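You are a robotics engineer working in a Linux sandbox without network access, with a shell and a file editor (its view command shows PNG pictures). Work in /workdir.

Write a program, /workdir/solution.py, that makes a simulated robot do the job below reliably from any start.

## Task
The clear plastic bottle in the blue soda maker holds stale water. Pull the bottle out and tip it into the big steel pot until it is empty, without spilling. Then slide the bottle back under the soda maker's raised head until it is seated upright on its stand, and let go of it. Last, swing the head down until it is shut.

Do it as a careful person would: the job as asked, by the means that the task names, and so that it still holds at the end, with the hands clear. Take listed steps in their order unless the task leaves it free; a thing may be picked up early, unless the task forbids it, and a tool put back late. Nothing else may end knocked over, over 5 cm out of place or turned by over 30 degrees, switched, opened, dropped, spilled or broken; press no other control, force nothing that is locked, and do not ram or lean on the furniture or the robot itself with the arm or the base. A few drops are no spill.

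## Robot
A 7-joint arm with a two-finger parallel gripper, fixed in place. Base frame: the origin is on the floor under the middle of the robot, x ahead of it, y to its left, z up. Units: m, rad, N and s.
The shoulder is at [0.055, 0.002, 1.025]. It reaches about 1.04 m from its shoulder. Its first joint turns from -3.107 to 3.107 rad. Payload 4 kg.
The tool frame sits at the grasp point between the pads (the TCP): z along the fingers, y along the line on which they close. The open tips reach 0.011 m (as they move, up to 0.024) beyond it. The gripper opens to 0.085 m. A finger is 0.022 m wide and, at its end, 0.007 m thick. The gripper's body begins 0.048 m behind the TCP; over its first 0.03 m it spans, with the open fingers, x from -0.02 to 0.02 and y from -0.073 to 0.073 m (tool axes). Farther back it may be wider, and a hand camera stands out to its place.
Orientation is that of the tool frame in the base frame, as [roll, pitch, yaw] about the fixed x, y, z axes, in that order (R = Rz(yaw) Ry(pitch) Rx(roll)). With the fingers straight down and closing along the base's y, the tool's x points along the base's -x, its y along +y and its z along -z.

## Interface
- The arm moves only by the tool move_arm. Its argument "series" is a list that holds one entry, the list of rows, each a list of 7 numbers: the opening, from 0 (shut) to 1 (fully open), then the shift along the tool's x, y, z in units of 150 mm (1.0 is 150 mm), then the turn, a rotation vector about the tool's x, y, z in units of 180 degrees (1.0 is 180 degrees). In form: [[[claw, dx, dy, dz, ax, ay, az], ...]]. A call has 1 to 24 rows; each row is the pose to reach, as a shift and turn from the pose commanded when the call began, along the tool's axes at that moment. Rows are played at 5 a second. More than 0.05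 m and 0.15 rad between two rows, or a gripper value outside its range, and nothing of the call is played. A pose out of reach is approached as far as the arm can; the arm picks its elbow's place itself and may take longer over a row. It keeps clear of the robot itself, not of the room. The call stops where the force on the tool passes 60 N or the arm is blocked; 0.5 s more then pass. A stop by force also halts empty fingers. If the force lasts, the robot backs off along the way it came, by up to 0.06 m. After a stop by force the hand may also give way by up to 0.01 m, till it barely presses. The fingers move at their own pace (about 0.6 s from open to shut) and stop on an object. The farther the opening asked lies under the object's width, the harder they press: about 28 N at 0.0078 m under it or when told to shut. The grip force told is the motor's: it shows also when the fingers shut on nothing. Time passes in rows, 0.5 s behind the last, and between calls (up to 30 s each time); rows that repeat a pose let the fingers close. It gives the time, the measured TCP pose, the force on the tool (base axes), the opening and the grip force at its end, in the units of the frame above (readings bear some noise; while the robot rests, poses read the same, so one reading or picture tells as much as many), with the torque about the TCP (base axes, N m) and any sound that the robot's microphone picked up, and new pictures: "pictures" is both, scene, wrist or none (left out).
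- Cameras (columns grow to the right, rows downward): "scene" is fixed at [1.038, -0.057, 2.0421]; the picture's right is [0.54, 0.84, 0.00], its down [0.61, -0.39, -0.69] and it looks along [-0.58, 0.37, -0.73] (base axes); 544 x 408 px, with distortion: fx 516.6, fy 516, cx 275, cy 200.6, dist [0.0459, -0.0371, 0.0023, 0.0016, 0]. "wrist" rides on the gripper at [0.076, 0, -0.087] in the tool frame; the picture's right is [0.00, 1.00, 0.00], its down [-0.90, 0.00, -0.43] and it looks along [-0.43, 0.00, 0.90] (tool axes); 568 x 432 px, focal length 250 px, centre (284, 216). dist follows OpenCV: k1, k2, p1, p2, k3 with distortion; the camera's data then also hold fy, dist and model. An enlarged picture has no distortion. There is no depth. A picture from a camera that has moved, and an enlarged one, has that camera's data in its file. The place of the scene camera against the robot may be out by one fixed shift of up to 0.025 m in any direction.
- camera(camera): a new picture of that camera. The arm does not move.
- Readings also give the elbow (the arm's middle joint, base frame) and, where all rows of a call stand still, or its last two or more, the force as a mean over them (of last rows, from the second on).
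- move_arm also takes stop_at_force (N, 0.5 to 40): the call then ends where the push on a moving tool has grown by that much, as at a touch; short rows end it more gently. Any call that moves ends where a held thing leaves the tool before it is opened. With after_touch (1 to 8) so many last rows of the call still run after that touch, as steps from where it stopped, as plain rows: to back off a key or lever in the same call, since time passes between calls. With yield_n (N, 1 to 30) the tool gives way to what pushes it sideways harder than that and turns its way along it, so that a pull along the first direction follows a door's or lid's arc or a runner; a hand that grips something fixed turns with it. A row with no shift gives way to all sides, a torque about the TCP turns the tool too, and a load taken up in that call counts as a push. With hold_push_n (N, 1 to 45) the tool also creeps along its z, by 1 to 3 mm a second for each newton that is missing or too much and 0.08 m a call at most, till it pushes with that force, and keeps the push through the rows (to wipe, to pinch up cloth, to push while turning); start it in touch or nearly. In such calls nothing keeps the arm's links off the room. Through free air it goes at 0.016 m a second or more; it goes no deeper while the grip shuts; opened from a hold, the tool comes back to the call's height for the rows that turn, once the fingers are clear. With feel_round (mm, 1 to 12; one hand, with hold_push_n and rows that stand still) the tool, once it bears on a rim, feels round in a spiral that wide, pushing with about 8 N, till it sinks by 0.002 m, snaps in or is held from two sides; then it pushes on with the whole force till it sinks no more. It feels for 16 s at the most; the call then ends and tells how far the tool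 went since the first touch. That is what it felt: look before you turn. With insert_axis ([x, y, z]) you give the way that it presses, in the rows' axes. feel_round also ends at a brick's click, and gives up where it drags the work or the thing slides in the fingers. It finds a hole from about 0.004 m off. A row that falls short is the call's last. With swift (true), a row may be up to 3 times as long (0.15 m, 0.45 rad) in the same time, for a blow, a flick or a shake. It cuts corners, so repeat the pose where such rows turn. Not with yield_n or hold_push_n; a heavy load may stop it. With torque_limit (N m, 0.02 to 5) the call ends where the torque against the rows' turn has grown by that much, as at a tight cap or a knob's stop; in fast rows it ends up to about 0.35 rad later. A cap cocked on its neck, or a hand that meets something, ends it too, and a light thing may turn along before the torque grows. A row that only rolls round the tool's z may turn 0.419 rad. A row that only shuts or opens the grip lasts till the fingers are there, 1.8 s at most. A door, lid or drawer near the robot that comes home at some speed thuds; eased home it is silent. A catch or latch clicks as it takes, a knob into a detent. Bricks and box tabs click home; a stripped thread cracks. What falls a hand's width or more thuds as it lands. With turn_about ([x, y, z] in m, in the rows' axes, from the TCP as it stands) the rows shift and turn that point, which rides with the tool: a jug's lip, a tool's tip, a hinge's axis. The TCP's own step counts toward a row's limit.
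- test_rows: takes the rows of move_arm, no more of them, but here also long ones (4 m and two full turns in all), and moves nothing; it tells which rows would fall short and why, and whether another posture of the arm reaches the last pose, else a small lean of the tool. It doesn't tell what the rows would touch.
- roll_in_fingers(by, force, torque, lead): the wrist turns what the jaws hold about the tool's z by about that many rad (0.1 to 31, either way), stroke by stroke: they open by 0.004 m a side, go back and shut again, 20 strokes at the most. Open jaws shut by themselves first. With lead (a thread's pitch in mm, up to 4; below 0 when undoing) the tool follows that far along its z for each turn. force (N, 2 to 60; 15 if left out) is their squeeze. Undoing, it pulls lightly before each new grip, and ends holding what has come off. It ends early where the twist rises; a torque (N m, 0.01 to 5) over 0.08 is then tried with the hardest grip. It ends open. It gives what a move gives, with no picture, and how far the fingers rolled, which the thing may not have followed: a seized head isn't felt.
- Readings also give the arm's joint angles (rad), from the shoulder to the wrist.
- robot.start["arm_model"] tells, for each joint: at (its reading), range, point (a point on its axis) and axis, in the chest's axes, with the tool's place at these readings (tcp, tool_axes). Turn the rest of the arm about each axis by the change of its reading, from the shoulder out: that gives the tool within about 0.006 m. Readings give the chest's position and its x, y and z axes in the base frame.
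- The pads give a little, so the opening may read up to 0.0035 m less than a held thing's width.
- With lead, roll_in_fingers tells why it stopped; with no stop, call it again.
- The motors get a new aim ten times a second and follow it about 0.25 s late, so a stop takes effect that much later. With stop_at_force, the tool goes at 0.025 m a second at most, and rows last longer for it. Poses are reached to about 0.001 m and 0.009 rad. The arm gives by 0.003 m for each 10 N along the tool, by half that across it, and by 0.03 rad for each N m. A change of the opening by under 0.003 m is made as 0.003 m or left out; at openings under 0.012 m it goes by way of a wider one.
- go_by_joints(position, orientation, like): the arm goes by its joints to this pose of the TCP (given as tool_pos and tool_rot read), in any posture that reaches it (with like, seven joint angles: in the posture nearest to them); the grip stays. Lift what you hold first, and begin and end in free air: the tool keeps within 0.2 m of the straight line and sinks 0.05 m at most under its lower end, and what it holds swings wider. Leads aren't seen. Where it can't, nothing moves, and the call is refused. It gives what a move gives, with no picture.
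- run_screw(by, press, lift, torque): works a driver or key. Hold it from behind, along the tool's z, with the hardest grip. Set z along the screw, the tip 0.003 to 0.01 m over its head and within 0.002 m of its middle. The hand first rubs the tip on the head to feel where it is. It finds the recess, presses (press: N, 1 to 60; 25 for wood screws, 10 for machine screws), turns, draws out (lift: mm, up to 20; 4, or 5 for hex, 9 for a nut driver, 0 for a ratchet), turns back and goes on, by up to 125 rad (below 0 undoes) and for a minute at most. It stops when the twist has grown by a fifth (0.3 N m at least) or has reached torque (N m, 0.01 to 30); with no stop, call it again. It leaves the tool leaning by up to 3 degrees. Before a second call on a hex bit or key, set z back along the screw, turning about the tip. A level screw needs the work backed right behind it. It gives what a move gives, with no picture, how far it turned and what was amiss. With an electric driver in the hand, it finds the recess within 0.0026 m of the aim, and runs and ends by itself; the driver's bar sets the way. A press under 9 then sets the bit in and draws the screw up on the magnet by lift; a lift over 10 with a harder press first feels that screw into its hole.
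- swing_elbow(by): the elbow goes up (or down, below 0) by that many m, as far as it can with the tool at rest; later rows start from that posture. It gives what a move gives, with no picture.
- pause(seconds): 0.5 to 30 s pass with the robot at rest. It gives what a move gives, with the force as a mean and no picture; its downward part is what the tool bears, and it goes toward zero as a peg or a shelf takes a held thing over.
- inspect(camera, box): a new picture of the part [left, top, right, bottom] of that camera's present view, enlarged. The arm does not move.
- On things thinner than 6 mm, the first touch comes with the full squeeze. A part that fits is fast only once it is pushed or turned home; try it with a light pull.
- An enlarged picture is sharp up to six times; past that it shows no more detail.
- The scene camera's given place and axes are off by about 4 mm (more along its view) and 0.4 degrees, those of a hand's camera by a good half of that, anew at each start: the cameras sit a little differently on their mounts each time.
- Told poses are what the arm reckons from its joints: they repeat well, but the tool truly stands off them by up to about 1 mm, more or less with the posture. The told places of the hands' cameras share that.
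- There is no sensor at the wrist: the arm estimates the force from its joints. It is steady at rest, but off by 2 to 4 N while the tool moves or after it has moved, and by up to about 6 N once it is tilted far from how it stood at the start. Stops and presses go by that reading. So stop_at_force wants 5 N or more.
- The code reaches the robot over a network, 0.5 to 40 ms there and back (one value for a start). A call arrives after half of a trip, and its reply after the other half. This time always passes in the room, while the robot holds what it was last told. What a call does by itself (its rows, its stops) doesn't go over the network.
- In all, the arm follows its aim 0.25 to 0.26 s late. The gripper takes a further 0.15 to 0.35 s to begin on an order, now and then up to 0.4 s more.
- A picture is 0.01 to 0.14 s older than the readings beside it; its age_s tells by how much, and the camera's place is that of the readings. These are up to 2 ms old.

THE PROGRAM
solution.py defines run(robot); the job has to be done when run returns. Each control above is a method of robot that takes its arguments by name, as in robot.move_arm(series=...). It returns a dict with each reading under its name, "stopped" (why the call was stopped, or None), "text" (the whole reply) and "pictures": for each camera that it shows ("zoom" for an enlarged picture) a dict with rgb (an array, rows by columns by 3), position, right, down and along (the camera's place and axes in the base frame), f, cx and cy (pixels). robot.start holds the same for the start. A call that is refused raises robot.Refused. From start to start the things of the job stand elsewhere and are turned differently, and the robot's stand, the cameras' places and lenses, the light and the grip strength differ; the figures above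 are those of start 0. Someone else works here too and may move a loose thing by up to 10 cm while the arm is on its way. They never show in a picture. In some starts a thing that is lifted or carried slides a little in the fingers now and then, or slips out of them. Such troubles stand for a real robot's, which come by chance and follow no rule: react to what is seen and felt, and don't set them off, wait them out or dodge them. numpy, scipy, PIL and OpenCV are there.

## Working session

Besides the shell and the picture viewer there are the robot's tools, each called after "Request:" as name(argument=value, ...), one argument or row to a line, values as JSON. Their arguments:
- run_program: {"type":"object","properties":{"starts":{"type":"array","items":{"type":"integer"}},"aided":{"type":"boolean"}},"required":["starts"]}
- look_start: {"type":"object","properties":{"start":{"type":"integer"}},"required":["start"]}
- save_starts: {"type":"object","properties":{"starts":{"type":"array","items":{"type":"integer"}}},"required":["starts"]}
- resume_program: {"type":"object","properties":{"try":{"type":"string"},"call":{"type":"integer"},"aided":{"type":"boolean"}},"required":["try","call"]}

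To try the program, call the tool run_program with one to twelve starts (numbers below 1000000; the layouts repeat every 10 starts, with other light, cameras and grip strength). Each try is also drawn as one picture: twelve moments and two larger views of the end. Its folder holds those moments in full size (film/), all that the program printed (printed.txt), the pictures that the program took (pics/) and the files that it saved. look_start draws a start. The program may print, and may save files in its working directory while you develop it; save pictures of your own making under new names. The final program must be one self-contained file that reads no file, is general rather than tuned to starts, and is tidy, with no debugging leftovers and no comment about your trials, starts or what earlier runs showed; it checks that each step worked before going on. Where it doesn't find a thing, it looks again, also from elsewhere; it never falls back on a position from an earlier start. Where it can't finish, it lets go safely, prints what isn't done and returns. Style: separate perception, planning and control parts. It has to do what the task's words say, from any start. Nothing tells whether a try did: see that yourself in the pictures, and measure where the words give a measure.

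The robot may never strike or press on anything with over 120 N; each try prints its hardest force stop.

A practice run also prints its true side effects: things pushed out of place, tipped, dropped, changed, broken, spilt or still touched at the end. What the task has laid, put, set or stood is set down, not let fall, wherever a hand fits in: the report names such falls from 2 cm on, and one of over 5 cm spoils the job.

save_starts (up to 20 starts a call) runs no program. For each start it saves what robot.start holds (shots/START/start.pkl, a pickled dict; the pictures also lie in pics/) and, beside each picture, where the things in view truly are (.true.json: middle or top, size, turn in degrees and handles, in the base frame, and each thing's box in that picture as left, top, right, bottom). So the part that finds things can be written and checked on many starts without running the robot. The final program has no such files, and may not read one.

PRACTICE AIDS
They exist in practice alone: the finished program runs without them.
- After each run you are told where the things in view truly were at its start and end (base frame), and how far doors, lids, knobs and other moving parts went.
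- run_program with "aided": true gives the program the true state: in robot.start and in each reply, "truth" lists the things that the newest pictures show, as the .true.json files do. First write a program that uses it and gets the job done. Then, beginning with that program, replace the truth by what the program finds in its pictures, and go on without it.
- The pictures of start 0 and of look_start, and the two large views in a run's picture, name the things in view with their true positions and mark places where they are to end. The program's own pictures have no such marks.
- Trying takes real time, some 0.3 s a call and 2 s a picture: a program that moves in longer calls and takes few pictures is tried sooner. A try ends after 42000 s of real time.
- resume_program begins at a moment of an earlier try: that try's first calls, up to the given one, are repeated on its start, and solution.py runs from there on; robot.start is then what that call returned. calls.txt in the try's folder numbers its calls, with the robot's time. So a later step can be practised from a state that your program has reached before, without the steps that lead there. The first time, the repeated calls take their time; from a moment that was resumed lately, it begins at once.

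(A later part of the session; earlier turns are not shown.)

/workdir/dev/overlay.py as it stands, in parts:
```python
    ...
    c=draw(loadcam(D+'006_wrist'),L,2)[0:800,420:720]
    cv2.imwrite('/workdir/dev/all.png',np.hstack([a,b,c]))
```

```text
      truth [('bottle', [0.605, 0.354, 1.025], 0), ('el pot', [0.489, 0.154, 0.975], 0)] [[-0.085, -0.002, 0.243]]
      truth [('bottle', [0.605, 0.354, 1.025], 0), ('el pot', [0.489, 0.154, 0.975], 0)] [[-0.085, -0.002, 0.243]]
TEST {'stopped': None, 'text': 'every row is in reach', 'every row is in reach': ''}
66 front2 move_arm t=87.4 p=[0.5571, 0.3036, 1.4467] F=[-2.1, 0.0, -1.3] M=[0.02, -0.36, -0.18] w=0.0853 g=0 q=[2.58, -0.26, 1.8, 0.93, 0.13, 1.1, 1.74]
      truth [('bottle', [0.605, 0.354, 1.025], 0), ('el pot', [0.489, 0.154, 0.975], 0)] [[0.002, -0.331, 0.271]]
68 head move_arm t=89.0 p=[0.5573, 0.3035, 1.4467] F=[-1.97, -0.05, -1.48] M=[0.04, -0.32, -0.13] w=0.0335 g=0 q=[2.58, -0.26, 1.8, 0.93, 0.13, 1.1, 1.74]
69 head move_arm t=90.7 p=[0.6007, 0.3459, 1.4123] F=[-0.8, 0.5, 1.0] M=[-0.17, -0.03, 0.06] w=0.0341 g=0 q=[2.85, -0.37, 1.93, 0.92, 0.31, 1.01, 1.66]
70 head move_arm t=92.1 p=[0.6009, 0.3454, 1.411] F=[-2.16, 0.07, 0.99] M=[-0.27, 0.16, -0.17] w=0.0099 g=26 q=[2.85, -0.37, 1.93, 0.92, 0.31, 1.01, 1.65]
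71 head move_arm t=96.4 p=[0.5484, 0.2931, 1.2783] F=[-0.1, 2.2, 2.7] M=[-0.18, -0.09, 0.32] w=0.0096 g=26 q=[2.22, -0.21, 1.6, 1.47, 0.01, 0.78, 1.85]
72 head move_arm t=100.3 p=[0.5469, 0.2916, 1.2544] F=[0.2, 4.5, 2.7] M=[-0.55, -0.12, 0.37] w=0.0099 g=25 q=[2.27, -0.22, 1.66, 1.5, 0.02, 0.78, 1.84] !! stopped in row 17: the force on the tool changed by as much as was asked; the commanded pose now lies on the row's line, as far along as the tool got | stopped in row 17: the force on the tool changed by as much as was asked; the commanded pose now lies on the row's line, as far along as the tool got
73 head pause t=101.3 p=[0.5469, 0.2916, 1.2545] F=[1.75, 4.66, 2.26] M=[-0.54, -0.31, 0.24] w=0.0099 g=26 q=[2.28, -0.22, 1.67, 1.49, 0.03, 0.79, 1.84]
74 head move_arm t=103.5 p=[0.5469, 0.2916, 1.2545] F=[-0.86, 1.05, 1.56] M=[-0.36, 0.07, 0.1] w=0.0341 g=0 q=[2.29, -0.22, 1.67, 1.49, 0.03, 0.79, 1.84]
75 head move_arm t=104.8 p=[0.5082, 0.2521, 1.3006] F=[0.1, 1.4, -0.6] M=[-0.06, -0.01, -0.17] w=0.0341 g=0 q=[1.77, -0.24, 1.16, 1.46, 0.03, 0.93, 1.8]
76 head move_arm t=106.6 p=[0.5075, 0.2522, 1.3008] F=[-0.27, 1.06, -0.86] M=[-0.17, -0.14, -0.02] w=0.0853 g=0 q=[1.77, -0.24, 1.15, 1.46, 0.03, 0.93, 1.8]
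      truth [('bottle', [0.605, 0.353, 1.025], 0), ('el pot', [0.489, 0.154, 0.975], 0)] [[0.001, -0.12, 0.285]]
      truth [('bottle', [0.605, 0.353, 1.025], 0), ('el pot', [0.489, 0.154, 0.975], 0)] [[0.001, -0.12, 0.285]]

start 5: the program ran to its end; ended at 105 s after 78 calls; force stops 0; side effects: none; picture: runs/005_start5/film.png
truly, at the start (base frame, m): soda bottle middle [0.62, 0.255, 1.025], turned 0.0 degrees; steel pot middle [0.389, 0.189, 0.975], turned 66.0 degrees; soda maker stand top [0.62, 0.255, 0.915], turned 0.0 degrees; soda maker head middle [0.682, 0.255, 1.313], turned to 49.8 degrees (shut 0.0, open 50.0); jug rinser star middle [0.39, -0.05, 0.923], slid to -0.0 (shut 0.0, open 0.007); blender speed dial middle [0.557, -0.02, 0.985], turned to 0.0 degrees (shut 0.0, open 120.0); blender jug middle [0.65, -0.045, 1.153], turned -90.0 degrees; blender lid middle [0.65, -0.02, 1.262], turned -90.0 degrees; blender middle [0.65, -0.02, 0.975], turned -90.0 degrees; napkin drawer middle [0.381, 0.1, 0.705], slid to 0.0 (shut 0.0, open 0.37)
truly, at the end (base frame, m): soda bottle middle [0.62, 0.255, 1.025], turned 3.0 degrees; steel pot middle [0.389, 0.189, 0.975], turned 66.0 degrees; soda maker stand top [0.62, 0.255, 0.915], turned 0.0 degrees; soda maker head middle [0.653, 0.255, 1.237], turned to -0.0 degrees (shut 0.0, open 50.0); soda maker gas button middle [0.62, 0.255, 1.273], slid to -0.0 (shut 0.0, open 0.003); bean dispenser lever middle [0.716, 0.4, 1.271], turned to -0.0 degrees (shut 0.0, open 40.0); blender lid middle [0.65, -0.02, 1.262], turned -90.0 degrees; soda maker middle [0.662, 0.255, 1.065], turned -90.0 degrees; blender jug middle [0.65, -0.045, 1.153], turned -90.0 degrees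; citrus press lever middle [0.588, 0.65, 1.287], turned to 70.0 degrees (shut 0.0, open 70.0); blender drive middle [0.65, -0.02, 1.046], turned to -0.0 degrees (shut 0.0, open 180.0); lemon half middle [0.47, 0.43, 0.923]; blender speed dial middle [0.557, -0.02, 0.985], turned to 0.0 degrees (shut 0.0, open 120.0); orange half middle [0.37, 0.43, 0.926]; citrus board middle [0.42, 0.43, 0.906], turned -90.0 degrees
truly, parts that move: soda maker head turns from 0 (shut) to 50 (open) degrees: 49.8 at the start, -0 to 50 on the way, -0 at the end; jug rinser star slides from 0 (shut) to 7 (open) mm: -0 at the start, -0 to -0 on the way, -0 at the end; blender speed dial turns from 0 (shut) to 120 (open) degrees: 0 at the start, 0 to 0 on the way, 0 at the end; napkin drawer slides from 0 (shut) to 370 (open) mm: 0 at the start, 0 to 0 on the way, 0 at the end; soda maker gas button slides from 0 (shut) to 3 (open) mm: -0 at the start, -0 to -0 on the way, -0 at the end; bean dispenser lever turns from 0 (shut) to 40 (open) degrees: -0 at the start, -0 to -0 on the way, -0 at the end; citrus press lever turns from 0 (shut) to 70 (open) degrees: 70 at the start, 70 to 70 on the way, 70 at the end; blender drive turns from 0 (shut) to 180 (open) degrees: -0 at the start, -0 to -0 on the way, -0 at the end
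0.92, 1.04, -1.32]
      truth [('bottle', [0.62, 0.256, 1.025], 0), ('el pot', [0.389, 0.189, 0.975], 0)] [[-0.088, -0.003, 0.242]]
      truth [('bottle', [0.62, 0.256, 1.025], 0), ('el pot', [0.389, 0.189, 0.975], 0)] [[-0.088, -0.003, 0.242]]
TEST {'stopped': None, 'text': 'every row is in reach', 'every row is in reach': ''}
66 front2 move_arm t=85.3 p=[0.5519, 0.2563, 1.4465] F=[0.5, -0.3, -1.7] M=[-0.05, 0.03, -0.16] w=0.0851 g=0 q=[0.46, 0.22, -0.61, 0.83, 0.95, 1.43, 0.79]
      truth [('bottle', [0.62, 0.256, 1.025], 0), ('el pot', [0.389, 0.189, 0.975], 0)] [[0.001, -0.329, 0.273]]
68 head move_arm t=86.9 p=[0.5518, 0.2561, 1.4464] F=[0.77, -0.38, -1.08] M=[0.04, 0.14, -0.05] w=0.0343 g=0 q=[0.42, 0.22, -0.66, 0.84, 0.98, 1.43, 0.77]
69 head move_arm t=88.6 p=[0.6132, 0.2552, 1.4123] F=[0.8, 0.2, -0.6] M=[0.01, 0.16, -0.07] w=0.0343 g=0 q=[0.35, 0.29, -0.64, 0.87, 0.95, 1.29, 0.76]
70 head move_arm t=90.9 p=[0.6129, 0.2555, 1.4114] F=[0.21, -0.33, -1.04] M=[0.15, 0.12, -0.04] w=0.0096 g=42 q=[0.35, 0.29, -0.64, 0.87, 0.95, 1.29, 0.76]
71 head move_arm t=95.2 p=[0.5373, 0.255, 1.2796] F=[1.9, 2.8, 1.3] M=[-0.25, 0.2, 0.12] w=0.0096 g=42 q=[0.28, 0.11, -0.63, 1.4, 0.83, 1.12, 0.53]
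72 head move_arm t=99.2 p=[0.5357, 0.255, 1.2553] F=[1.4, 1.2, 1.3] M=[-0.29, 0.27, 0.21] w=0.0099 g=42 q=[0.27, 0.12, -0.63, 1.44, 0.81, 1.1, 0.52] !! stopped in row 17: the force on the tool changed by as much as was asked; the commanded pose now lies on the row's line, as far along as the tool got | stopped in row 17: the force on the tool changed by as much as was asked; the commanded pose now lies on the row's line, as far along as the tool got
73 head pause t=100.2 p=[0.5358, 0.255, 1.2554] F=[1.25, 1.19, 0.55] M=[-0.54, 0.16, 0.07] w=0.0099 g=42 q=[0.27, 0.13, -0.63, 1.42, 0.8, 1.11, 0.53]
74 head move_arm t=102.3 p=[0.5359, 0.2547, 1.2541] F=[1.2, 0.22, -0.08] M=[0.06, 0.26, -0.04] w=0.0340 g=0 q=[0.27, 0.12, -0.63, 1.43, 0.79, 1.1, 0.52]
75 head move_arm t=103.6 p=[0.4808, 0.2548, 1.3009] F=[0.6, -0.5, -0.1] M=[0.03, 0.31, -0.11] w=0.0340 g=0 q=[0.31, 0.03, -0.66, 1.37, 0.75, 1.24, 0.55]
76 head move_arm t=105.4 p=[0.4816, 0.2542, 1.3011] F=[0.37, -0.44, 0.01] M=[0.0, 0.27, -0.11] w=0.0851 g=0 q=[0.31, 0.04, -0.66, 1.37, 0.75, 1.24, 0.55]
      truth [('bottle', [0.62, 0.255, 1.025], 0), ('el pot', [0.389, 0.189, 0.975], 0)] [[0.002, -0.124, 0.283]]
      truth [('bottle', [0.62, 0.255, 1.025], 0), ('el pot', [0.389, 0.189, 0.975], 0)] [[0.002, -0.124, 0.283]]

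start 6: the program ran to its end; ended at 102 s after 78 calls; force stops 0; side effects: none; picture: runs/005_start6/film.png
truly, at the start (base frame, m): soda bottle middle [0.62, 0.072, 1.025], turned 0.0 degrees; steel pot middle [0.367, 0.023, 0.975], turned -179.0 degrees; soda maker stand top [0.62, 0.072, 0.915], turned 0.0 degrees; soda maker head middle [0.682, 0.072, 1.313], turned to 49.8 degrees (shut 0.0, open 50.0); orange half middle [0.37, 0.23, 0.926]; lemon half middle [0.47, 0.23, 0.923]; citrus board middle [0.42, 0.23, 0.906], turned -90.0 degrees; blender speed dial middle [0.557, -0.22, 0.985], turned to 0.0 degrees (shut 0.0, open 120.0); jug rinser star middle [0.39, -0.25, 0.923], slid to -0.0 (shut 0.0, open 0.007); soda maker middle [0.663, 0.072, 1.065], turned -90.0 degrees; blender jug middle [0.65, -0.245, 1.153], turned -90.0 degrees; blender lid middle [0.65, -0.22, 1.262], turned -90.0 degrees; blender middle [0.65, -0.22, 0.975], turned -90.0 degrees; water glass middle [0.62, 0.302, 0.94], turned 0.0 degrees; napkin drawer middle [0.381, -0.1, 0.705], slid to 0.0 (shut 0.0, open 0.37)
truly, at the end (base frame, m): soda bottle middle [0.623, 0.071, 1.025], turned 4.0 degrees; steel pot middle [0.367, 0.023, 0.975], turned -179.0 degrees; soda maker stand top [0.62, 0.072, 0.915], turned 0.0 degrees; soda maker head middle [0.654, 0.072, 1.237], turned to -0.0 degrees (shut 0.0, open 50.0); soda maker gas button middle [0.62, 0.072, 1.273], slid to -0.0 (shut 0.0, open 0.003); bean dispenser lever middle [0.716, 0.2, 1.271], turned to -0.0 degrees (shut 0.0, open 40.0); blender lid middle [0.65, -0.22, 1.262], turned -90.0 degrees; soda maker middle [0.662, 0.072, 1.065], turned -90.0 degrees; blender jug middle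 [0.65, -0.245, 1.153], turned -90.0 degrees; citrus press lever middle [0.588, 0.45, 1.287], turned to 70.0 degrees (shut 0.0, open 70.0); lemon half middle [0.47, 0.23, 0.923]; blender drive middle [0.65, -0.22, 1.046], turned to -0.0 degrees (shut 0.0, open 180.0); orange half middle [0.37, 0.23, 0.926]; citrus board middle [0.42, 0.23, 0.906], turned -90.0 degrees; blender speed dial middle [0.557, -0.22, 0.985], turned to 0.0 degrees (shut 0.0, open 120.0)
truly, parts that move: soda maker head turns from 0 (shut) to 50 (open) degrees: 49.8 at the start, -0 to 49.8 on the way, -0 at the end; blender speed dial turns from 0 (shut) to 120 (open) degrees: 0 at the start, 0 to 0 on the way, 0 at the end; jug rinser star slides from 0 (shut) to 7 (open) mm: -0 at the start, -0 to -0 on the way, -0 at the end; napkin drawer slides from 0 (shut) to 370 (open) mm: 0 at the start, 0 to 0 on the way, 0 at the end; blender drive turns from 0 (shut) to 180 (open) degrees: -0 at the start, -0 to -0 on the way, -0 at the end; citrus press lever turns from 0 (shut) to 70 (open) degrees: 70 at the start, 70 to 70 on the way, 70 at the end; bean dispenser lever turns from 0 (shut) to 40 (open) degrees: -0 at the start, -0 to -0 on the way, -0 at the end; soda maker gas button slides from 0 (shut) to 3 (open) mm: -0 at the start, -0 to -0 on the way, -0 at the end
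 0.51, 0.69, -0.66]
      truth [('bottle', [0.623, 0.071, 1.025], 0), ('el pot', [0.367, 0.023, 0.975], 0)] [[-0.084, 0.003, 0.246]]
      truth [('bottle', [0.623, 0.071, 1.025], 0), ('el pot', [0.367, 0.023, 0.975], 0)] [[-0.084, 0.003, 0.246]]
TEST {'stopped': None, 'text': 'every row is in reach', 'every row is in reach': ''}
66 front2 move_arm t=84.0 p=[0.5525, 0.0722, 1.4461] F=[2.1, 0.0, 1.1] M=[-0.08, 0.36, 0.06] w=0.0853 g=0 q=[0.75, -0.1, 0.36, 1.14, 0.41, 1.12, 1.2]
      truth [('bottle', [0.623, 0.071, 1.025], 0), ('el pot', [0.367, 0.023, 0.975], 0)] [[0.001, -0.328, 0.273]]
68 head move_arm t=85.6 p=[0.5516, 0.0719, 1.4469] F=[3.05, -0.51, 0.05] M=[0.02, 0.45, 0.24] w=0.0336 g=0 q=[0.75, -0.1, 0.36, 1.14, 0.41, 1.12, 1.21]
69 head move_arm t=87.3 p=[0.6134, 0.0714, 1.4112] F=[1.1, -1.6, 1.2] M=[-0.09, 0.32, 0.19] w=0.0336 g=0 q=[0.69, -0.01, 0.45, 1.18, 0.25, 0.94, 1.3]
70 head move_arm t=88.6 p=[0.6132, 0.0713, 1.4109] F=[0.85, -1.49, 1.1] M=[-0.02, 0.44, -0.04] w=0.0097 g=33 q=[0.69, -0.01, 0.45, 1.18, 0.25, 0.94, 1.29]
71 head move_arm t=92.9 p=[0.5378, 0.0713, 1.2779] F=[3.5, -0.9, 0.4] M=[-0.12, 0.24, 0.52] w=0.0097 g=33 q=[0.77, -0.18, 0.37, 1.64, 0.48, 0.86, 1.04]
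72 head move_arm t=96.8 p=[0.5357, 0.0713, 1.256] F=[6.1, -1.9, 0.4] M=[-0.32, 0.31, 0.29] w=0.0099 g=33 q=[0.75, -0.18, 0.36, 1.7, 0.48, 0.82, 1.03] !! stopped in row 17: the force on the tool changed by as much as was asked; the commanded pose now lies on the row's line, as far along as the tool got | stopped in row 17: the force on the tool changed by as much as was asked; the commanded pose now lies on the row's line, as far along as the tool got
73 head pause t=97.8 p=[0.5357, 0.0713, 1.2561] F=[6.26, -2.18, 0.8] M=[-0.47, 0.34, 0.41] w=0.0099 g=33 q=[0.76, -0.18, 0.36, 1.69, 0.48, 0.83, 1.03]
74 head move_arm t=99.1 p=[0.5345, 0.0727, 1.2556] F=[3.71, -0.94, -0.21] M=[-0.26, 0.27, 0.17] w=0.0340 g=0 q=[0.75, -0.18, 0.36, 1.69, 0.47, 0.83, 1.02]
75 head move_arm t=100.4 p=[0.4823, 0.0713, 1.3016] F=[4.0, -1.2, -0.9] M=[0.05, 0.31, 0.27] w=0.0340 g=0 q=[0.76, -0.28, 0.24, 1.61, 0.52, 1.04, 0.99]
76 head move_arm t=102.1 p=[0.4825, 0.0713, 1.3015] F=[3.93, -1.45, -0.67] M=[0.09, 0.34, 0.31] w=0.0853 g=0 q=[0.76, -0.28, 0.24, 1.61, 0.52, 1.04, 0.99]
      truth [('bottle', [0.623, 0.071, 1.025], 0), ('el pot', [0.367, 0.023, 0.975], 0)] [[0.001, -0.12, 0.286]]
      truth [('bottle', [0.623, 0.071, 1.025], 0), ('el pot', [0.367, 0.023, 0.975], 0)] [[0.001, -0.12, 0.286]]

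start 7: the program ran to its end; ended at 108 s after 78 calls; force stops 0; side effects: none; picture: runs/005_start7/film.png
truly, at the start (base frame, m): soda bottle middle [0.675, 0.279, 1.025], turned 45.0 degrees; steel pot middle [0.555, 0.09, 0.975], turned 73.0 degrees; soda maker stand top [0.675, 0.279, 0.915], turned 45.0 degrees; soda maker head middle [0.719, 0.323, 1.313], turned to 49.8 degrees (shut 0.0, open 50.0); orange half middle [0.382, 0.283, 0.926]; jug rinser star middle [0.735, -0.042, 0.923], slid to -0.0 (shut 0.0, open 0.007); citrus board middle [0.417, 0.318, 0.906], turned -45.0 degrees
truly, at the end (base frame, m): soda bottle middle [0.687, 0.277, 1.025], turned 39.0 degrees; steel pot middle [0.555, 0.09, 0.975], turned 73.0 degrees; soda maker stand top [0.675, 0.279, 0.915], turned 45.0 degrees; soda maker head middle [0.699, 0.303, 1.237], turned to -0.0 degrees (shut 0.0, open 50.0); soda maker gas button middle [0.675, 0.279, 1.273], slid to -0.0 (shut 0.0, open 0.003); blender lid middle [0.898, 0.163, 1.262], turned -45.0 degrees; bean dispenser lever middle [0.648, 0.506, 1.271], turned to -0.0 degrees (shut 0.0, open 40.0); soda maker middle [0.705, 0.309, 1.065], turned -45.0 degrees; blender jug middle [0.916, 0.145, 1.153], turned -45.0 degrees; blender drive middle [0.898, 0.163, 1.046], turned to -0.0 degrees (shut 0.0, open 180.0); blender speed dial middle [0.832, 0.097, 0.985], turned to 0.0 degrees (shut 0.0, open 120.0); lemon half middle [0.453, 0.354, 0.923]; orange half middle [0.382, 0.283, 0.926]; citrus board middle [0.417, 0.318, 0.906], turned -45.0 degrees
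truly, parts that move: soda maker head turns from 0 (shut) to 50 (open) degrees: 49.8 at the start, -0 to 49.9 on the way, -0 at the end; jug rinser star slides from 0 (shut) to 7 (open) mm: -0 at the start, -0 to -0 on the way, -0 at the end; soda maker gas button slides from 0 (shut) to 3 (open) mm: -0 at the start, -0 to -0 on the way, -0 at the end; bean dispenser lever turns from 0 (shut) to 40 (open) degrees: -0 at the start, -0 to -0 on the way, -0 at the end; blender speed dial turns from 0 (shut) to 120 (open) degrees: 0 at the start, 0 to 0 on the way, 0 at the end; blender drive turns from 0 (shut) to 180 (open) degrees: -0 at the start, -0 to -0 on the way, -0 at the end
5, -0.88, 0.92, 1.18]
      truth [('bottle', [0.687, 0.277, 1.025], 0), ('el pot', [0.555, 0.09, 0.975], 0)] [[-0.08, 0.011, 0.249]]
      truth [('bottle', [0.687, 0.277, 1.025], 0), ('el pot', [0.555, 0.09, 0.975], 0)] [[-0.08, 0.011, 0.249]]
TEST {'stopped': None, 'text': 'every row is in reach', 'every row is in reach': ''}
66 front2 move_arm t=88.1 p=[0.6273, 0.2299, 1.4476] F=[1.0, 0.4, -1.6] M=[0.31, -0.05, -0.01] w=0.0853 g=0 q=[0.41, 0.28, 0.57, 0.73, -0.89, 1.35, 2.24]
      truth [('bottle', [0.687, 0.277, 1.025], 0), ('el pot', [0.555, 0.09, 0.975], 0)] [[-0.008, -0.329, 0.276]]
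68 head move_arm t=89.9 p=[0.6265, 0.2293, 1.4474] F=[1.14, 0.32, -1.24] M=[0.25, -0.03, 0.04] w=0.0345 g=0 q=[0.41, 0.28, 0.57, 0.74, -0.89, 1.35, 2.24]
69 head move_arm t=91.7 p=[0.6698, 0.2734, 1.4119] F=[2.1, -1.2, -1.4] M=[0.35, 0.14, 0.19] w=0.0345 g=0 q=[0.47, 0.39, 0.59, 0.72, -0.92, 1.26, 2.25]
70 head move_arm t=93.2 p=[0.6698, 0.2733, 1.4114] F=[1.86, -1.55, -1.04] M=[0.47, 0.28, 0.14] w=0.0095 g=43 q=[0.47, 0.39, 0.59, 0.72, -0.92, 1.26, 2.24]
71 head move_arm t=97.7 p=[0.6171, 0.2209, 1.2776] F=[2.1, 2.4, 1.0] M=[-0.12, 0.02, 0.06] w=0.0095 g=43 q=[0.56, 0.18, 0.55, 1.31, -0.76, 1.04, 2.49]
72 head move_arm t=101.9 p=[0.6159, 0.2193, 1.2561] F=[1.2, 1.7, 0.3] M=[0.24, -0.16, 0.17] w=0.0095 g=43 q=[0.59, 0.2, 0.59, 1.35, -0.78, 1.04, 2.53] !! stopped in row 18: the force on the tool changed by as much as was asked; the commanded pose now lies on the row's line, as far along as the tool got | stopped in row 18: the force on the tool changed by as much as was asked; the commanded pose now lies on the row's line, as far along as the tool got
73 head pause t=102.9 p=[0.6159, 0.2194, 1.2562] F=[3.96, 1.86, 0.58] M=[0.18, -0.21, 0.28] w=0.0100 g=43 q=[0.59, 0.2, 0.59, 1.34, -0.77, 1.04, 2.52]
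74 head move_arm t=104.6 p=[0.616, 0.2193, 1.2561] F=[1.06, -0.84, -0.33] M=[0.37, 0.13, 0.06] w=0.0340 g=0 q=[0.59, 0.2, 0.59, 1.34, -0.77, 1.04, 2.52]
75 head move_arm t=105.9 p=[0.5771, 0.1804, 1.3002] F=[1.0, -0.4, -1.7] M=[0.17, 0.11, 0.05] w=0.0340 g=0 q=[0.56, 0.1, 0.61, 1.31, -0.72, 1.18, 2.46]
76 head move_arm t=107.6 p=[0.5765, 0.1805, 1.3008] F=[0.79, -0.69, -1.32] M=[0.25, 0.1, 0.05] w=0.0853 g=0 q=[0.56, 0.1, 0.61, 1.31, -0.71, 1.17, 2.45]
      truth [('bottle', [0.687, 0.277, 1.025], 0), ('el pot', [0.555, 0.09, 0.975], 0)] [[-0.013, -0.116, 0.29]]
      truth [('bottle', [0.687, 0.277, 1.025], 0), ('el pot', [0.555, 0.09, 0.975], 0)] [[-0.013, -0.116, 0.29]]

start 8: the program ran to its end; ended at 104 s after 78 calls; force stops 0; side effects: none; picture: runs/005_start8/film.png
truly, at the start (base frame, m): soda bottle middle [0.632, -0.18, 1.025], turned -45.0 degrees; steel pot middle [0.441, -0.031, 0.975], turned -45.0 degrees; soda maker stand top [0.632, -0.18, 0.915], turned -45.0 degrees; soda maker head middle [0.676, -0.223, 1.313], turned to 49.8 degrees (shut 0.0, open 50.0); soda maker middle [0.662, -0.21, 1.065], turned -135.0 degrees; blender speed dial middle [0.451, -0.337, 0.985], turned to 0.0 degrees (shut 0.0, open 120.0); jug rinser star middle [0.311, -0.24, 0.923], slid to -0.0 (shut 0.0, open 0.007); blender jug middle [0.499, -0.421, 1.153], turned -135.0 degrees; blender lid middle [0.516, -0.403, 1.262], turned -135.0 degrees; soda maker gas button middle [0.68, -0.227, 1.362], slid to -0.0 (shut 0.0, open 0.003); orange half middle [0.636, 0.113, 0.926]; lemon half middle [0.707, 0.042, 0.923]; blender middle [0.516, -0.403, 0.975], turned -135.0 degrees; citrus board middle [0.672, 0.078, 0.906], turned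 -135.0 degrees; water glass middle [0.795, -0.017, 0.94], turned -45.0 degrees; bean dispenser lever middle [0.86, -0.153, 1.271], turned to -0.0 degrees (shut 0.0, open 40.0)
truly, at the end (base frame, m): soda bottle middle [0.633, -0.18, 1.025], turned -38.0 degrees; steel pot middle [0.441, -0.031, 0.975], turned -45.0 degrees; soda maker stand top [0.632, -0.18, 0.915], turned -45.0 degrees; soda maker head middle [0.656, -0.203, 1.237], turned to -0.0 degrees (shut 0.0, open 50.0); soda maker gas button middle [0.632, -0.18, 1.273], slid to -0.0 (shut 0.0, open 0.003); blender lid middle [0.516, -0.403, 1.262], turned -135.0 degrees; bean dispenser lever middle [0.86, -0.153, 1.271], turned to -0.0 degrees (shut 0.0, open 40.0); soda maker middle [0.662, -0.21, 1.065], turned -135.0 degrees; blender jug middle [0.499, -0.421, 1.153], turned -135.0 degrees; blender drive middle [0.516, -0.403, 1.046], turned to -0.0 degrees (shut 0.0, open 180.0); blender speed dial middle [0.451, -0.337, 0.985], turned to 0.0 degrees (shut 0.0, open 120.0); lemon half middle [0.707, 0.042, 0.923]; orange half middle [0.636, 0.113, 0.926]; citrus board middle [0.672, 0.078, 0.906], turned -135.0 degrees
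truly, parts that move: soda maker head turns from 0 (shut) to 50 (open) degrees: 49.8 at the start, -0 to 49.9 on the way, -0 at the end; blender speed dial turns from 0 (shut) to 120 (open) degrees: 0 at the start, 0 to 0 on the way, 0 at the end; jug rinser star slides from 0 (shut) to 7 (open) mm: -0 at the start, -0 to -0 on the way, -0 at the end; soda maker gas button slides from 0 (shut) to 3 (open) mm: -0 at the start, -0 to -0 on the way, -0 at the end; bean dispenser lever turns from 0 (shut) to 40 (open) degrees: -0 at the start, -0 to -0 on the way, -0 at the end; blender drive turns from 0 (shut) to 180 (open) degrees: -0 at the start, -0 to -0 on the way, -0 at the end; citrus press lever turns from 0 (shut) to 70 (open) degrees: 70 at the start, 70 to 70 on the way, 70 at the end; napkin drawer slides from 0 (shut) to 370 (open) mm: 0 at the start, 0 to 0 on the way, 0 at the end
1.41]
      truth [('bottle', [0.633, -0.18, 1.025], 0), ('el pot', [0.441, -0.031, 0.975], 0)] [[-0.086, -0.001, 0.243]]
      truth [('bottle', [0.633, -0.18, 1.025], 0), ('el pot', [0.441, -0.031, 0.975], 0)] [[-0.086, -0.001, 0.243]]
TEST {'stopped': None, 'text': 'every row is in reach', 'every row is in reach': ''}
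66 front2 move_arm t=85.3 p=[0.5844, -0.1328, 1.4476] F=[0.6, -2.7, 1.4] M=[0.18, 0.11, 0.4] w=0.0848 g=0 q=[-0.16, 0.2, -0.49, 0.83, 0.96, 1.47, 0.73]
      truth [('bottle', [0.633, -0.18, 1.025], 0), ('el pot', [0.441, -0.031, 0.975], 0)] [[0.001, -0.331, 0.271]]
68 head move_arm t=87.3 p=[0.5843, -0.1334, 1.4476] F=[0.4, -3.15, 1.44] M=[0.21, 0.11, 0.5] w=0.0340 g=0 q=[-0.16, 0.2, -0.49, 0.84, 0.96, 1.47, 0.73]
69 head move_arm t=89.0 p=[0.6272, -0.174, 1.4109] F=[-0.4, -2.8, 0.4] M=[0.11, 0.01, 0.67] w=0.0340 g=0 q=[-0.25, 0.25, -0.46, 0.9, 0.93, 1.31, 0.72]
70 head move_arm t=90.5 p=[0.627, -0.1747, 1.4109] F=[-0.43, -2.14, 0.51] M=[0.1, 0.07, 0.59] w=0.0096 g=21 q=[-0.26, 0.25, -0.46, 0.91, 0.92, 1.31, 0.71]
71 head move_arm t=94.9 p=[0.5732, -0.1214, 1.2777] F=[3.8, -0.6, 2.2] M=[0.0, 0.17, 0.55] w=0.0096 g=20 q=[-0.26, 0.1, -0.46, 1.4, 0.82, 1.18, 0.47]
72 head move_arm t=98.9 p=[0.5724, -0.1206, 1.2553] F=[0.9, -2.4, 1.2] M=[-0.02, 0.14, 0.6] w=0.0100 g=21 q=[-0.27, 0.1, -0.45, 1.44, 0.81, 1.15, 0.46] !! stopped in row 18: the force on the tool changed by as much as was asked; the commanded pose now lies on the row's line, as far along as the tool got | stopped in row 18: the force on the tool changed by as much as was asked; the commanded pose now lies on the row's line, as far along as the tool got
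73 head pause t=99.9 p=[0.5725, -0.1206, 1.2554] F=[0.35, -3.04, 0.74] M=[-0.07, 0.17, 0.8] w=0.0100 g=20 q=[-0.27, 0.11, -0.45, 1.43, 0.8, 1.16, 0.46]
74 head move_arm t=101.5 p=[0.5725, -0.1207, 1.2554] F=[0.03, -3.44, 0.32] M=[0.19, -0.01, 0.6] w=0.0344 g=0 q=[-0.27, 0.11, -0.45, 1.43, 0.79, 1.16, 0.46]
75 head move_arm t=102.8 p=[0.5338, -0.082, 1.3004] F=[-0.6, -2.1, -0.5] M=[0.05, -0.16, 0.29] w=0.0344 g=0 q=[-0.2, 0.04, -0.49, 1.37, 0.79, 1.31, 0.46]
76 head move_arm t=104.3 p=[0.5337, -0.0818, 1.3005] F=[-0.68, -1.79, -0.25] M=[0.04, -0.15, 0.3] w=0.0852 g=0 q=[-0.2, 0.04, -0.49, 1.37, 0.79, 1.32, 0.46]
      truth [('bottle', [0.633, -0.18, 1.025], 0), ('el pot', [0.441, -0.031, 0.975], 0)] [[0.0, -0.122, 0.284]]
      truth [('bottle', [0.633, -0.18, 1.025], 0), ('el pot', [0.441, -0.031, 0.975], 0)] [[0.0, -0.122, 0.284]]

start 19: the program ran to its end; ended at 107 s after 78 calls; force stops 0; side effects: none; picture: runs/005_start19/film.png
truly, at the start (base frame, m): soda bottle middle [0.603, 0.344, 1.025], turned 45.0 degrees; steel pot middle [0.499, 0.135, 0.975], turned 11.0 degrees; soda maker stand top [0.603, 0.344, 0.915], turned 45.0 degrees; soda maker head middle [0.647, 0.388, 1.313], turned to 49.8 degrees (shut 0.0, open 50.0); jug rinser star middle [0.665, -0.042, 0.923], slid to -0.0 (shut 0.0, open 0.007); orange half middle [0.311, 0.283, 0.926]; citrus board middle [0.346, 0.318, 0.906], turned -45.0 degrees; lemon half middle [0.382, 0.354, 0.923]; blender speed dial middle [0.762, 0.097, 0.985], turned to 0.0 degrees (shut 0.0, open 120.0)
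truly, at the end (base frame, m): soda bottle middle [0.603, 0.345, 1.025], turned 45.0 degrees; steel pot middle [0.499, 0.135, 0.975], turned 11.0 degrees; soda maker stand top [0.603, 0.344, 0.915], turned 45.0 degrees; soda maker head middle [0.627, 0.368, 1.237], turned to -0.0 degrees (shut 0.0, open 50.0); soda maker gas button middle [0.603, 0.344, 1.273], slid to -0.0 (shut 0.0, open 0.003); bean dispenser lever middle [0.577, 0.506, 1.271], turned to -0.0 degrees (shut 0.0, open 40.0); blender lid middle [0.827, 0.163, 1.262], turned -45.0 degrees; soda maker middle [0.633, 0.374, 1.065], turned -45.0 degrees; blender jug middle [0.845, 0.145, 1.153], turned -45.0 degrees; lemon half middle [0.382, 0.354, 0.923]; blender drive middle [0.827, 0.163, 1.046], turned to -0.0 degrees (shut 0.0, open 180.0); orange half middle [0.311, 0.283, 0.926]; citrus board middle [0.346, 0.318, 0.906], turned -45.0 degrees; blender speed dial middle [0.762, 0.097, 0.985], turned to 0.0 degrees (shut 0.0, open 120.0)
truly, parts that move: soda maker head turns from 0 (shut) to 50 (open) degrees: 49.8 at the start, -0 to 50 on the way, -0 at the end; jug rinser star slides from 0 (shut) to 7 (open) mm: -0 at the start, -0 to -0 on the way, -0 at the end; blender speed dial turns from 0 (shut) to 120 (open) degrees: 0 at the start, 0 to 0 on the way, 0 at the end; soda maker gas button slides from 0 (shut) to 3 (open) mm: -0 at the start, -0 to -0 on the way, -0 at the end; bean dispenser lever turns from 0 (shut) to 40 (open) degrees: -0 at the start, -0 to -0 on the way, -0 at the end; citrus press lever turns from 0 (shut) to 70 (open) degrees: 70 at the start, 70 to 70 on the way, 70 at the end; blender drive turns from 0 (shut) to 180 (open) degrees: -0 at the start, -0 to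 -0 on the way, -0 at the end
, -0.3, 0.61, 0.58]
      truth [('bottle', [0.603, 0.345, 1.025], 0), ('el pot', [0.499, 0.135, 0.975], 0)] [[-0.085, -0.001, 0.243]]
      truth [('bottle', [0.603, 0.345, 1.025], 0), ('el pot', [0.499, 0.135, 0.975], 0)] [[-0.085, -0.001, 0.243]]
TEST {'stopped': None, 'text': 'every row is in reach', 'every row is in reach': ''}
66 front2 move_arm t=87.7 p=[0.5544, 0.2951, 1.4468] F=[2.0, 1.9, 0.2] M=[0.05, 0.09, -0.2] w=0.0852 g=0 q=[2.52, -0.23, 1.83, 0.95, 0.03, 1.09, 1.8]
      truth [('bottle', [0.603, 0.345, 1.025], 0), ('el pot', [0.499, 0.135, 0.975], 0)] [[-0.0, -0.331, 0.27]]
68 head move_arm t=89.2 p=[0.5545, 0.295, 1.447] F=[2.76, 2.45, -0.33] M=[0.09, 0.13, -0.16] w=0.0337 g=0 q=[2.52, -0.23, 1.83, 0.95, 0.03, 1.09, 1.8]
69 head move_arm t=91.0 p=[0.5984, 0.3392, 1.4114] F=[1.3, 2.1, 0.4] M=[0.05, 0.39, -0.02] w=0.0337 g=0 q=[2.82, -0.34, 1.96, 0.95, 0.24, 0.99, 1.69]
70 head move_arm t=93.2 p=[0.5983, 0.3392, 1.4109] F=[2.13, 3.16, 0.35] M=[0.21, 0.63, -0.08] w=0.0095 g=32 q=[2.82, -0.34, 1.96, 0.95, 0.24, 0.99, 1.68]
71 head move_arm t=97.5 p=[0.5446, 0.2856, 1.2792] F=[3.3, 3.5, 0.8] M=[0.02, -0.11, -0.16] w=0.0095 g=32 q=[2.14, -0.15, 1.62, 1.47, -0.15, 0.81, 1.97]
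72 head move_arm t=101.2 p=[0.5433, 0.2843, 1.2556] F=[2.8, 2.0, 2.2] M=[-0.03, 0.28, 0.16] w=0.0100 g=32 q=[2.21, -0.17, 1.67, 1.5, -0.11, 0.79, 1.95] !! stopped in row 16: the force on the tool changed by as much as was asked; the commanded pose now lies on the row's line, as far along as the tool got | stopped in row 16: the force on the tool changed by as much as was asked; the commanded pose now lies on the row's line, as far along as the tool got
73 head pause t=102.2 p=[0.5433, 0.2843, 1.2556] F=[4.97, 3.07, 1.44] M=[-0.16, 0.27, 0.32] w=0.0100 g=33 q=[2.21, -0.17, 1.68, 1.5, -0.11, 0.8, 1.95]
74 head move_arm t=104.3 p=[0.5423, 0.284, 1.2545] F=[2.96, 2.36, -0.05] M=[0.09, 0.41, 0.13] w=0.0340 g=0 q=[2.21, -0.17, 1.68, 1.5, -0.12, 0.8, 1.94]
75 head move_arm t=105.6 p=[0.5062, 0.2454, 1.3012] F=[2.2, 2.1, -0.7] M=[0.04, 0.44, -0.1] w=0.0340 g=0 q=[1.66, -0.22, 1.09, 1.48, -0.03, 0.92, 1.88]
76 head move_arm t=107.3 p=[0.506, 0.2459, 1.3011] F=[2.33, 2.12, -0.42] M=[0.06, 0.43, -0.11] w=0.0852 g=0 q=[1.66, -0.22, 1.09, 1.47, -0.03, 0.92, 1.88]
      truth [('bottle', [0.603, 0.345, 1.025], 0), ('el pot', [0.499, 0.135, 0.975], 0)] [[0.004, -0.123, 0.283]]
      truth [('bottle', [0.603, 0.345, 1.025], 0), ('el pot', [0.499, 0.135, 0.975], 0)] [[0.004, -0.123, 0.283]]
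```

```bash
cd /workdir; ls runs/005_start2 | head -5; cat > dev/data.py <<'EOF'
import glob,pickle,os,numpy as np
from scipy.spatial.transform import Rotation as _R
def recs(run,cam=None,tag=None):
    out=[]
    for f in sorted(glob.glob(f'/workdir/runs/{run}/**/rec_*.pkl',recursive=True)):
        _,n,t,c=os.path.basename(f)[:-4].split('_')
        if (cam is None or c==cam) and (tag is None or t==tag or (not isinstance(tag,str) and t in tag)):
            d=pickle.load(open(f,'rb')); d['T']={t['name']:t for t in d['truth'] or []}; d['n']=int(n); d['cam']=c; out.append(d)
    return out
def runs(pat): return sorted((os.path.basename(p) for p in glob.glob('/workdir/runs/'+pat)),key=lambda r:(r[:3],int(r.split('start')[1])))
def inhand(d):
    R=_R.from_euler('xyz',d['read']['tool_rot']).as_matrix()
    return (np.array(d['T']['soda bottle']['centre'])-d['read']['tool_pos'])@R
EOF
cat > dev/slip.py <<'EOF'
import sys; from data import *
for r in runs(sys.argv[1]):
    s=r+': '; prev=None
    for d in recs(r,'wrist',('grip','lift','out','high','over','t60','t80','t100','t120','t140','t140b','upright','low','hover','down')):
        if 'soda bottle' not in d['T']: s+=d['tag']+'? '; continue
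        v=(inhand(d)+[0.098,0,0])*1000
        if prev is None or abs(v-prev).max()>1.6 or d['tag']=='hover': s+='%s(%.0f,%.0f,%.0f|%d) '%(d['tag'],*v,d['T']['soda bottle']['tilt']); prev=v
    print(s)
EOF
cd dev; python3 slip.py '005_*'; grep -h TEST ../runs/005*/printed.txt | sort | uniq -c | cut -c1-400; grep -h '!!' ../runs/005*/printed.txt | sed 's/.*!!//' | sed 's/row [0-9]*//g' | sort | uniq -c | cut -c1-200
```

```text
calls.txt
film
film.png
pics
printed.txt
005_start0: grip(-0,1,0|0) t80(-0,-1,1|80) upright(0,1,1|7) hover(-0,0,1|0) 
005_start1: grip(0,-0,0|0) hover(-0,-0,1|0) 
005_start2: grip(1,-1,1|0) over(-2,-0,0|6) t60(-8,-1,9|59) t80(-9,-4,14|77) t100(-9,-10,23|92) upright(-10,-7,23|8) low(-11,-5,21|13) hover(-13,-1,6|4) 
005_start3: grip(-1,-0,0|0) hover(-2,0,-0|0) 
005_start4: grip(0,-2,-0|0) t80(1,0,-0|80) low(-0,-2,-0|0) hover(-0,-3,-0|0) 
005_start5: grip(0,0,-0|0) hover(1,-0,-1|0) 
005_start6: grip(-1,-1,-0|0) t80(-1,-0,2|80) hover(-1,-1,2|1) 
005_start7: grip(0,-1,0|0) upright(-2,-0,3|4) hover(-2,1,4|3) 
005_start8: grip(-0,-0,-1|0) hover(-1,-1,-1|1) 
005_start19: grip(0,-1,-1|0) hover(1,-0,-0|0) 
     30 TEST {'stopped': None, 'text': 'every row is in reach', 'every row is in reach': ''}
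     20  stopped in : the force on the tool changed by as much as was asked; the commanded pose now lies on the row's line, as far along as the tool got | stopped in : the force on the tool changed by
```

```bash
cd /workdir; grep -v truth runs/005_start2/printed.txt | sed -n 10,32p | cut -c1-175; grep -v truth runs/005_start7/printed.txt | sed -n 24,32p | cut -c1-175; cat > dev/sheet.py <<'EOF'
import sys,cv2; from data import *
def sheet(items,cols,w,out='/workdir/dev/all.png',crop=None):
    ims=[]
    for lab,rgb in items:
        if crop: rgb=rgb[crop[1]:crop[3],crop[0]:crop[2]]
        h=int(w*rgb.shape[0]/rgb.shape[1]) if crop else int(w*.76)
        im=np.ascontiguousarray(cv2.resize(rgb[:,:,::-1],(w,h),interpolation=cv2.INTER_AREA if w<rgb.shape[1] else cv2.INTER_CUBIC)); cv2.putText(im,lab,(3,14),0,0.45,(0,255,255),1); ims.append(im)
    while len(ims)%cols: ims.append(np.zeros_like(ims[0]))
    cv2.imwrite(out,np.vstack([np.hstack(ims[i:i+cols]) for i in range(0,len(ims),cols)]))
EOF
cd dev; python3 -c "
from sheet import *
it=[]
for r in ['005_start2','005_start7']:
    it+=[(r[9:]+d['tag'],d['pic']['rgb']) for d in recs(r,'wrist',('grip','high','over','t60','t100','upright','low','hover'))]
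sheet(it,8,200,crop=(200,200,370,400))
"
```

```text
18 grip move_arm t=23.9 p=[0.6199, 0.0854, 1.1387] F=[0.3, -2.8, -7.4] M=[-0.06, -0.64, 0.11] w=0.0389 g=21 q=[0.45, 0.52, -0.32, 2.03, 1.91, 1.51, -2.51]
19 grip pause t=24.9 p=[0.62, 0.0856, 1.1378] F=[0.04, -3.14, -7.45] M=[-0.02, -0.64, 0.21] w=0.0389 g=21 q=[0.45, 0.52, -0.32, 2.03, 1.91, 1.51, -2.51]
21 lift move_arm t=26.9 p=[0.5296, 0.1265, 1.1529] F=[1.2, -1.7, -7.2] M=[-0.14, -0.7, 0.06] w=0.0376 g=19 q=[0.64, 0.45, -0.41, 2.11, 1.7, 1.69, -2.52]
23 out move_arm t=29.2 p=[0.5304, 0.1259, 1.2981] F=[0.6, -2.6, -8.1] M=[-0.07, -0.7, 0.1] w=0.0376 g=19 q=[0.58, 0.18, -0.42, 1.88, 1.67, 1.56, -2.04]
TEST {'stopped': None, 'text': 'every row is in reach', 'every row is in reach': ''}
27 high move_arm t=32.4 p=[0.3244, 0.0157, 1.3015] F=[-0.3, -2.1, -7.6] M=[-0.15, -0.52, 0.0] w=0.0376 g=19 q=[0.67, -0.31, -0.56, 2.11, 1.23, 1.74, -1.87]
29 over move_arm t=36.2 p=[0.3251, 0.015, 1.2303] F=[1.5, -1.7, -7.1] M=[0.14, -0.74, -0.04] w=0.0376 g=18 q=[0.76, -0.2, -0.59, 2.3, 1.16, 1.77, -1.13]
32 t60 move_arm t=38.5 p=[0.3246, 0.0154, 1.167] F=[-0.3, -1.6, -7.8] M=[0.17, -0.82, 0.21] w=0.0380 g=20 q=[0.8, -0.01, -0.68, 2.45, 1.08, 1.79, -1.13]
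34 t80 move_arm t=43.9 p=[0.3248, 0.0148, 1.1474] F=[-0.4, -2.6, -7.0] M=[0.2, -0.67, 0.08] w=0.0389 g=20 q=[0.81, 0.07, -0.7, 2.49, 1.05, 1.8, -0.92]
35 t80 move_arm t=44.6 p=[0.3244, 0.0165, 1.1457] F=[0.0, -1.7, -5.8] M=[0.31, -0.54, -0.05] w=0.0389 g=21 q=[0.82, 0.09, -0.71, 2.49, 1.04, 1.81, -0.94]
38 t100 move_arm t=50.0 p=[0.325, 0.0146, 1.1471] F=[0.1, -0.7, -5.4] M=[0.23, -0.47, -0.13] w=0.0389 g=21 q=[0.8, 0.07, -0.72, 2.49, 1.05, 1.8, -0.57]
39 t100 move_arm t=50.7 p=[0.3257, 0.0154, 1.1463] F=[-0.3, -3.1, -6.6] M=[0.11, -0.68, 0.14] w=0.0389 g=21 q=[0.81, 0.08, -0.72, 2.49, 1.05, 1.8, -0.57]
41 t120 move_arm t=53.1 p=[0.3244, 0.0158, 1.1458] F=[1.2, -1.6, -5.5] M=[0.08, -0.57, -0.2] w=0.0389 g=21 q=[0.79, 0.07, -0.73, 2.49, 1.05, 1.8, -0.21]
43 t140 pause t=55.6 p=[0.3244, 0.0158, 1.1458] F=[1.27, -1.54, -5.61] M=[0.07, -0.59, -0.19] w=0.0389 g=21 q=[0.79, 0.07, -0.73, 2.49, 1.05, 1.8, -0.21]
46 t140b move_arm t=61.0 p=[0.3247, 0.0158, 1.2932] F=[1.2, -1.2, -6.3] M=[-0.15, -0.63, -0.14] w=0.0389 g=21 q=[0.7, -0.3, -0.56, 2.14, 1.23, 1.75, -1.47]
47 t140b move_arm t=62.5 p=[0.3251, 0.0146, 1.302] F=[0.2, -2.7, -6.1] M=[-0.17, -0.62, 0.12] w=0.0384 g=20 q=[0.64, -0.33, -0.57, 2.11, 1.22, 1.72, -1.85]
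49 upright move_arm t=67.2 p=[0.5291, 0.1277, 1.1529] F=[-0.8, -3.0, -5.1] M=[0.12, -0.5, 0.26] w=0.0380 g=19 q=[0.61, 0.46, -0.45, 2.11, 1.71, 1.71, -2.51]
51 low move_arm t=69.2 p=[0.6203, 0.0853, 1.1387] F=[1.5, -2.5, -3.7] M=[0.0, -0.58, 0.05] w=0.0376 g=19 q=[0.43, 0.52, -0.35, 2.04, 1.93, 1.52, -2.52]
53 hover pause t=70.2 p=[0.6201, 0.0857, 1.1387] F=[1.82, -2.44, -2.49] M=[0.0, -0.58, 0.05] w=0.0376 g=18 q=[0.43, 0.52, -0.35, 2.04, 1.93, 1.52, -2.52]
54 hover move_arm t=71.7 p=[0.6209, 0.0852, 1.1383] F=[0.2, -3.3, -3.5] M=[0.0, -0.44, 0.25] w=0.0376 g=19 q=[0.43, 0.52, -0.35, 2.04, 1.93, 1.52, -2.52] !! stopped in row 5: 
55 hover pause t=72.7 p=[0.62, 0.0855, 1.1382] F=[0.33, -3.3, -4.44] M=[-0.09, -0.65, 0.2] w=0.0376 g=19 q=[0.43, 0.52, -0.35, 2.04, 1.93, 1.52, -2.52]
57 down move_arm t=74.3 p=[0.6201, 0.0856, 1.1381] F=[0.1, -3.18, -4.94] M=[-0.08, -0.64, 0.21] w=0.0848 g=0 q=[0.43, 0.52, -0.35, 2.04, 1.93, 1.52, -2.52]
58 down move_arm t=75.8 p=[0.5463, 0.1291, 1.1338] F=[-0.2, -3.4, -4.0] M=[-0.1, -0.49, 0.16] w=0.0848 g=0 q=[0.6, 0.51, -0.42, 2.1, 1.75, 1.7, -2.55]
46 t140b move_arm t=62.1 p=[0.5348, 0.0616, 1.2926] F=[3.2, 1.0, -1.5] M=[0.2, -0.17, -0.58] w=0.0380 g=42 q=[0.8, 0.08, -0.02, 1.86, 1.51, 1.4, -1.49]
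47 t140b move_arm t=63.6 p=[0.5355, 0.0615, 1.3015] F=[4.1, 1.5, -2.4] M=[0.0, -0.11, -0.8] w=0.0375 g=43 q=[0.79, 0.07, -0.02, 1.83, 1.5, 1.39, -1.88]
49 upright move_arm t=68.3 p=[0.5836, 0.2859, 1.1538] F=[4.0, 0.6, -1.7] M=[0.15, -0.06, -0.31] w=0.0375 g=42 q=[0.87, 0.43, -0.07, 2.09, 2.12, 1.24, -2.61]
51 low move_arm t=70.2 p=[0.6753, 0.2795, 1.1383] F=[2.3, -0.3, -2.9] M=[0.0, -0.24, -0.14] w=0.0375 g=42 q=[0.74, 0.55, -0.0, 1.92, 2.28, 1.1, -2.65]
53 hover pause t=71.3 p=[0.6753, 0.2796, 1.1381] F=[2.33, -0.18, -3.08] M=[0.01, -0.26, -0.15] w=0.0375 g=43 q=[0.74, 0.55, -0.0, 1.92, 2.28, 1.1, -2.65]
54 hover move_arm t=74.1 p=[0.6753, 0.2788, 1.1274] F=[4.4, 0.8, -0.4] M=[0.09, -0.28, -0.21] w=0.0375 g=42 q=[0.73, 0.57, -0.01, 1.93, 2.29, 1.12, -2.68] !! stopped in row 11
55 hover pause t=75.1 p=[0.6755, 0.2796, 1.1273] F=[4.2, 0.63, -0.44] M=[0.02, -0.21, -0.22] w=0.0375 g=43 q=[0.73, 0.57, -0.01, 1.93, 2.29, 1.11, -2.67]
57 down move_arm t=76.8 p=[0.6752, 0.2791, 1.1275] F=[3.95, 0.57, -0.66] M=[0.14, -0.36, -0.21] w=0.0853 g=0 q=[0.73, 0.57, -0.01, 1.93, 2.3, 1.12, -2.68]
58 down move_arm t=78.5 p=[0.5901, 0.2797, 1.1324] F=[3.8, -0.3, -2.7] M=[0.1, -0.53, -0.19] w=0.0853 g=0 q=[0.84, 0.47, -0.08, 2.12, 2.17, 1.27, -2.67]
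```

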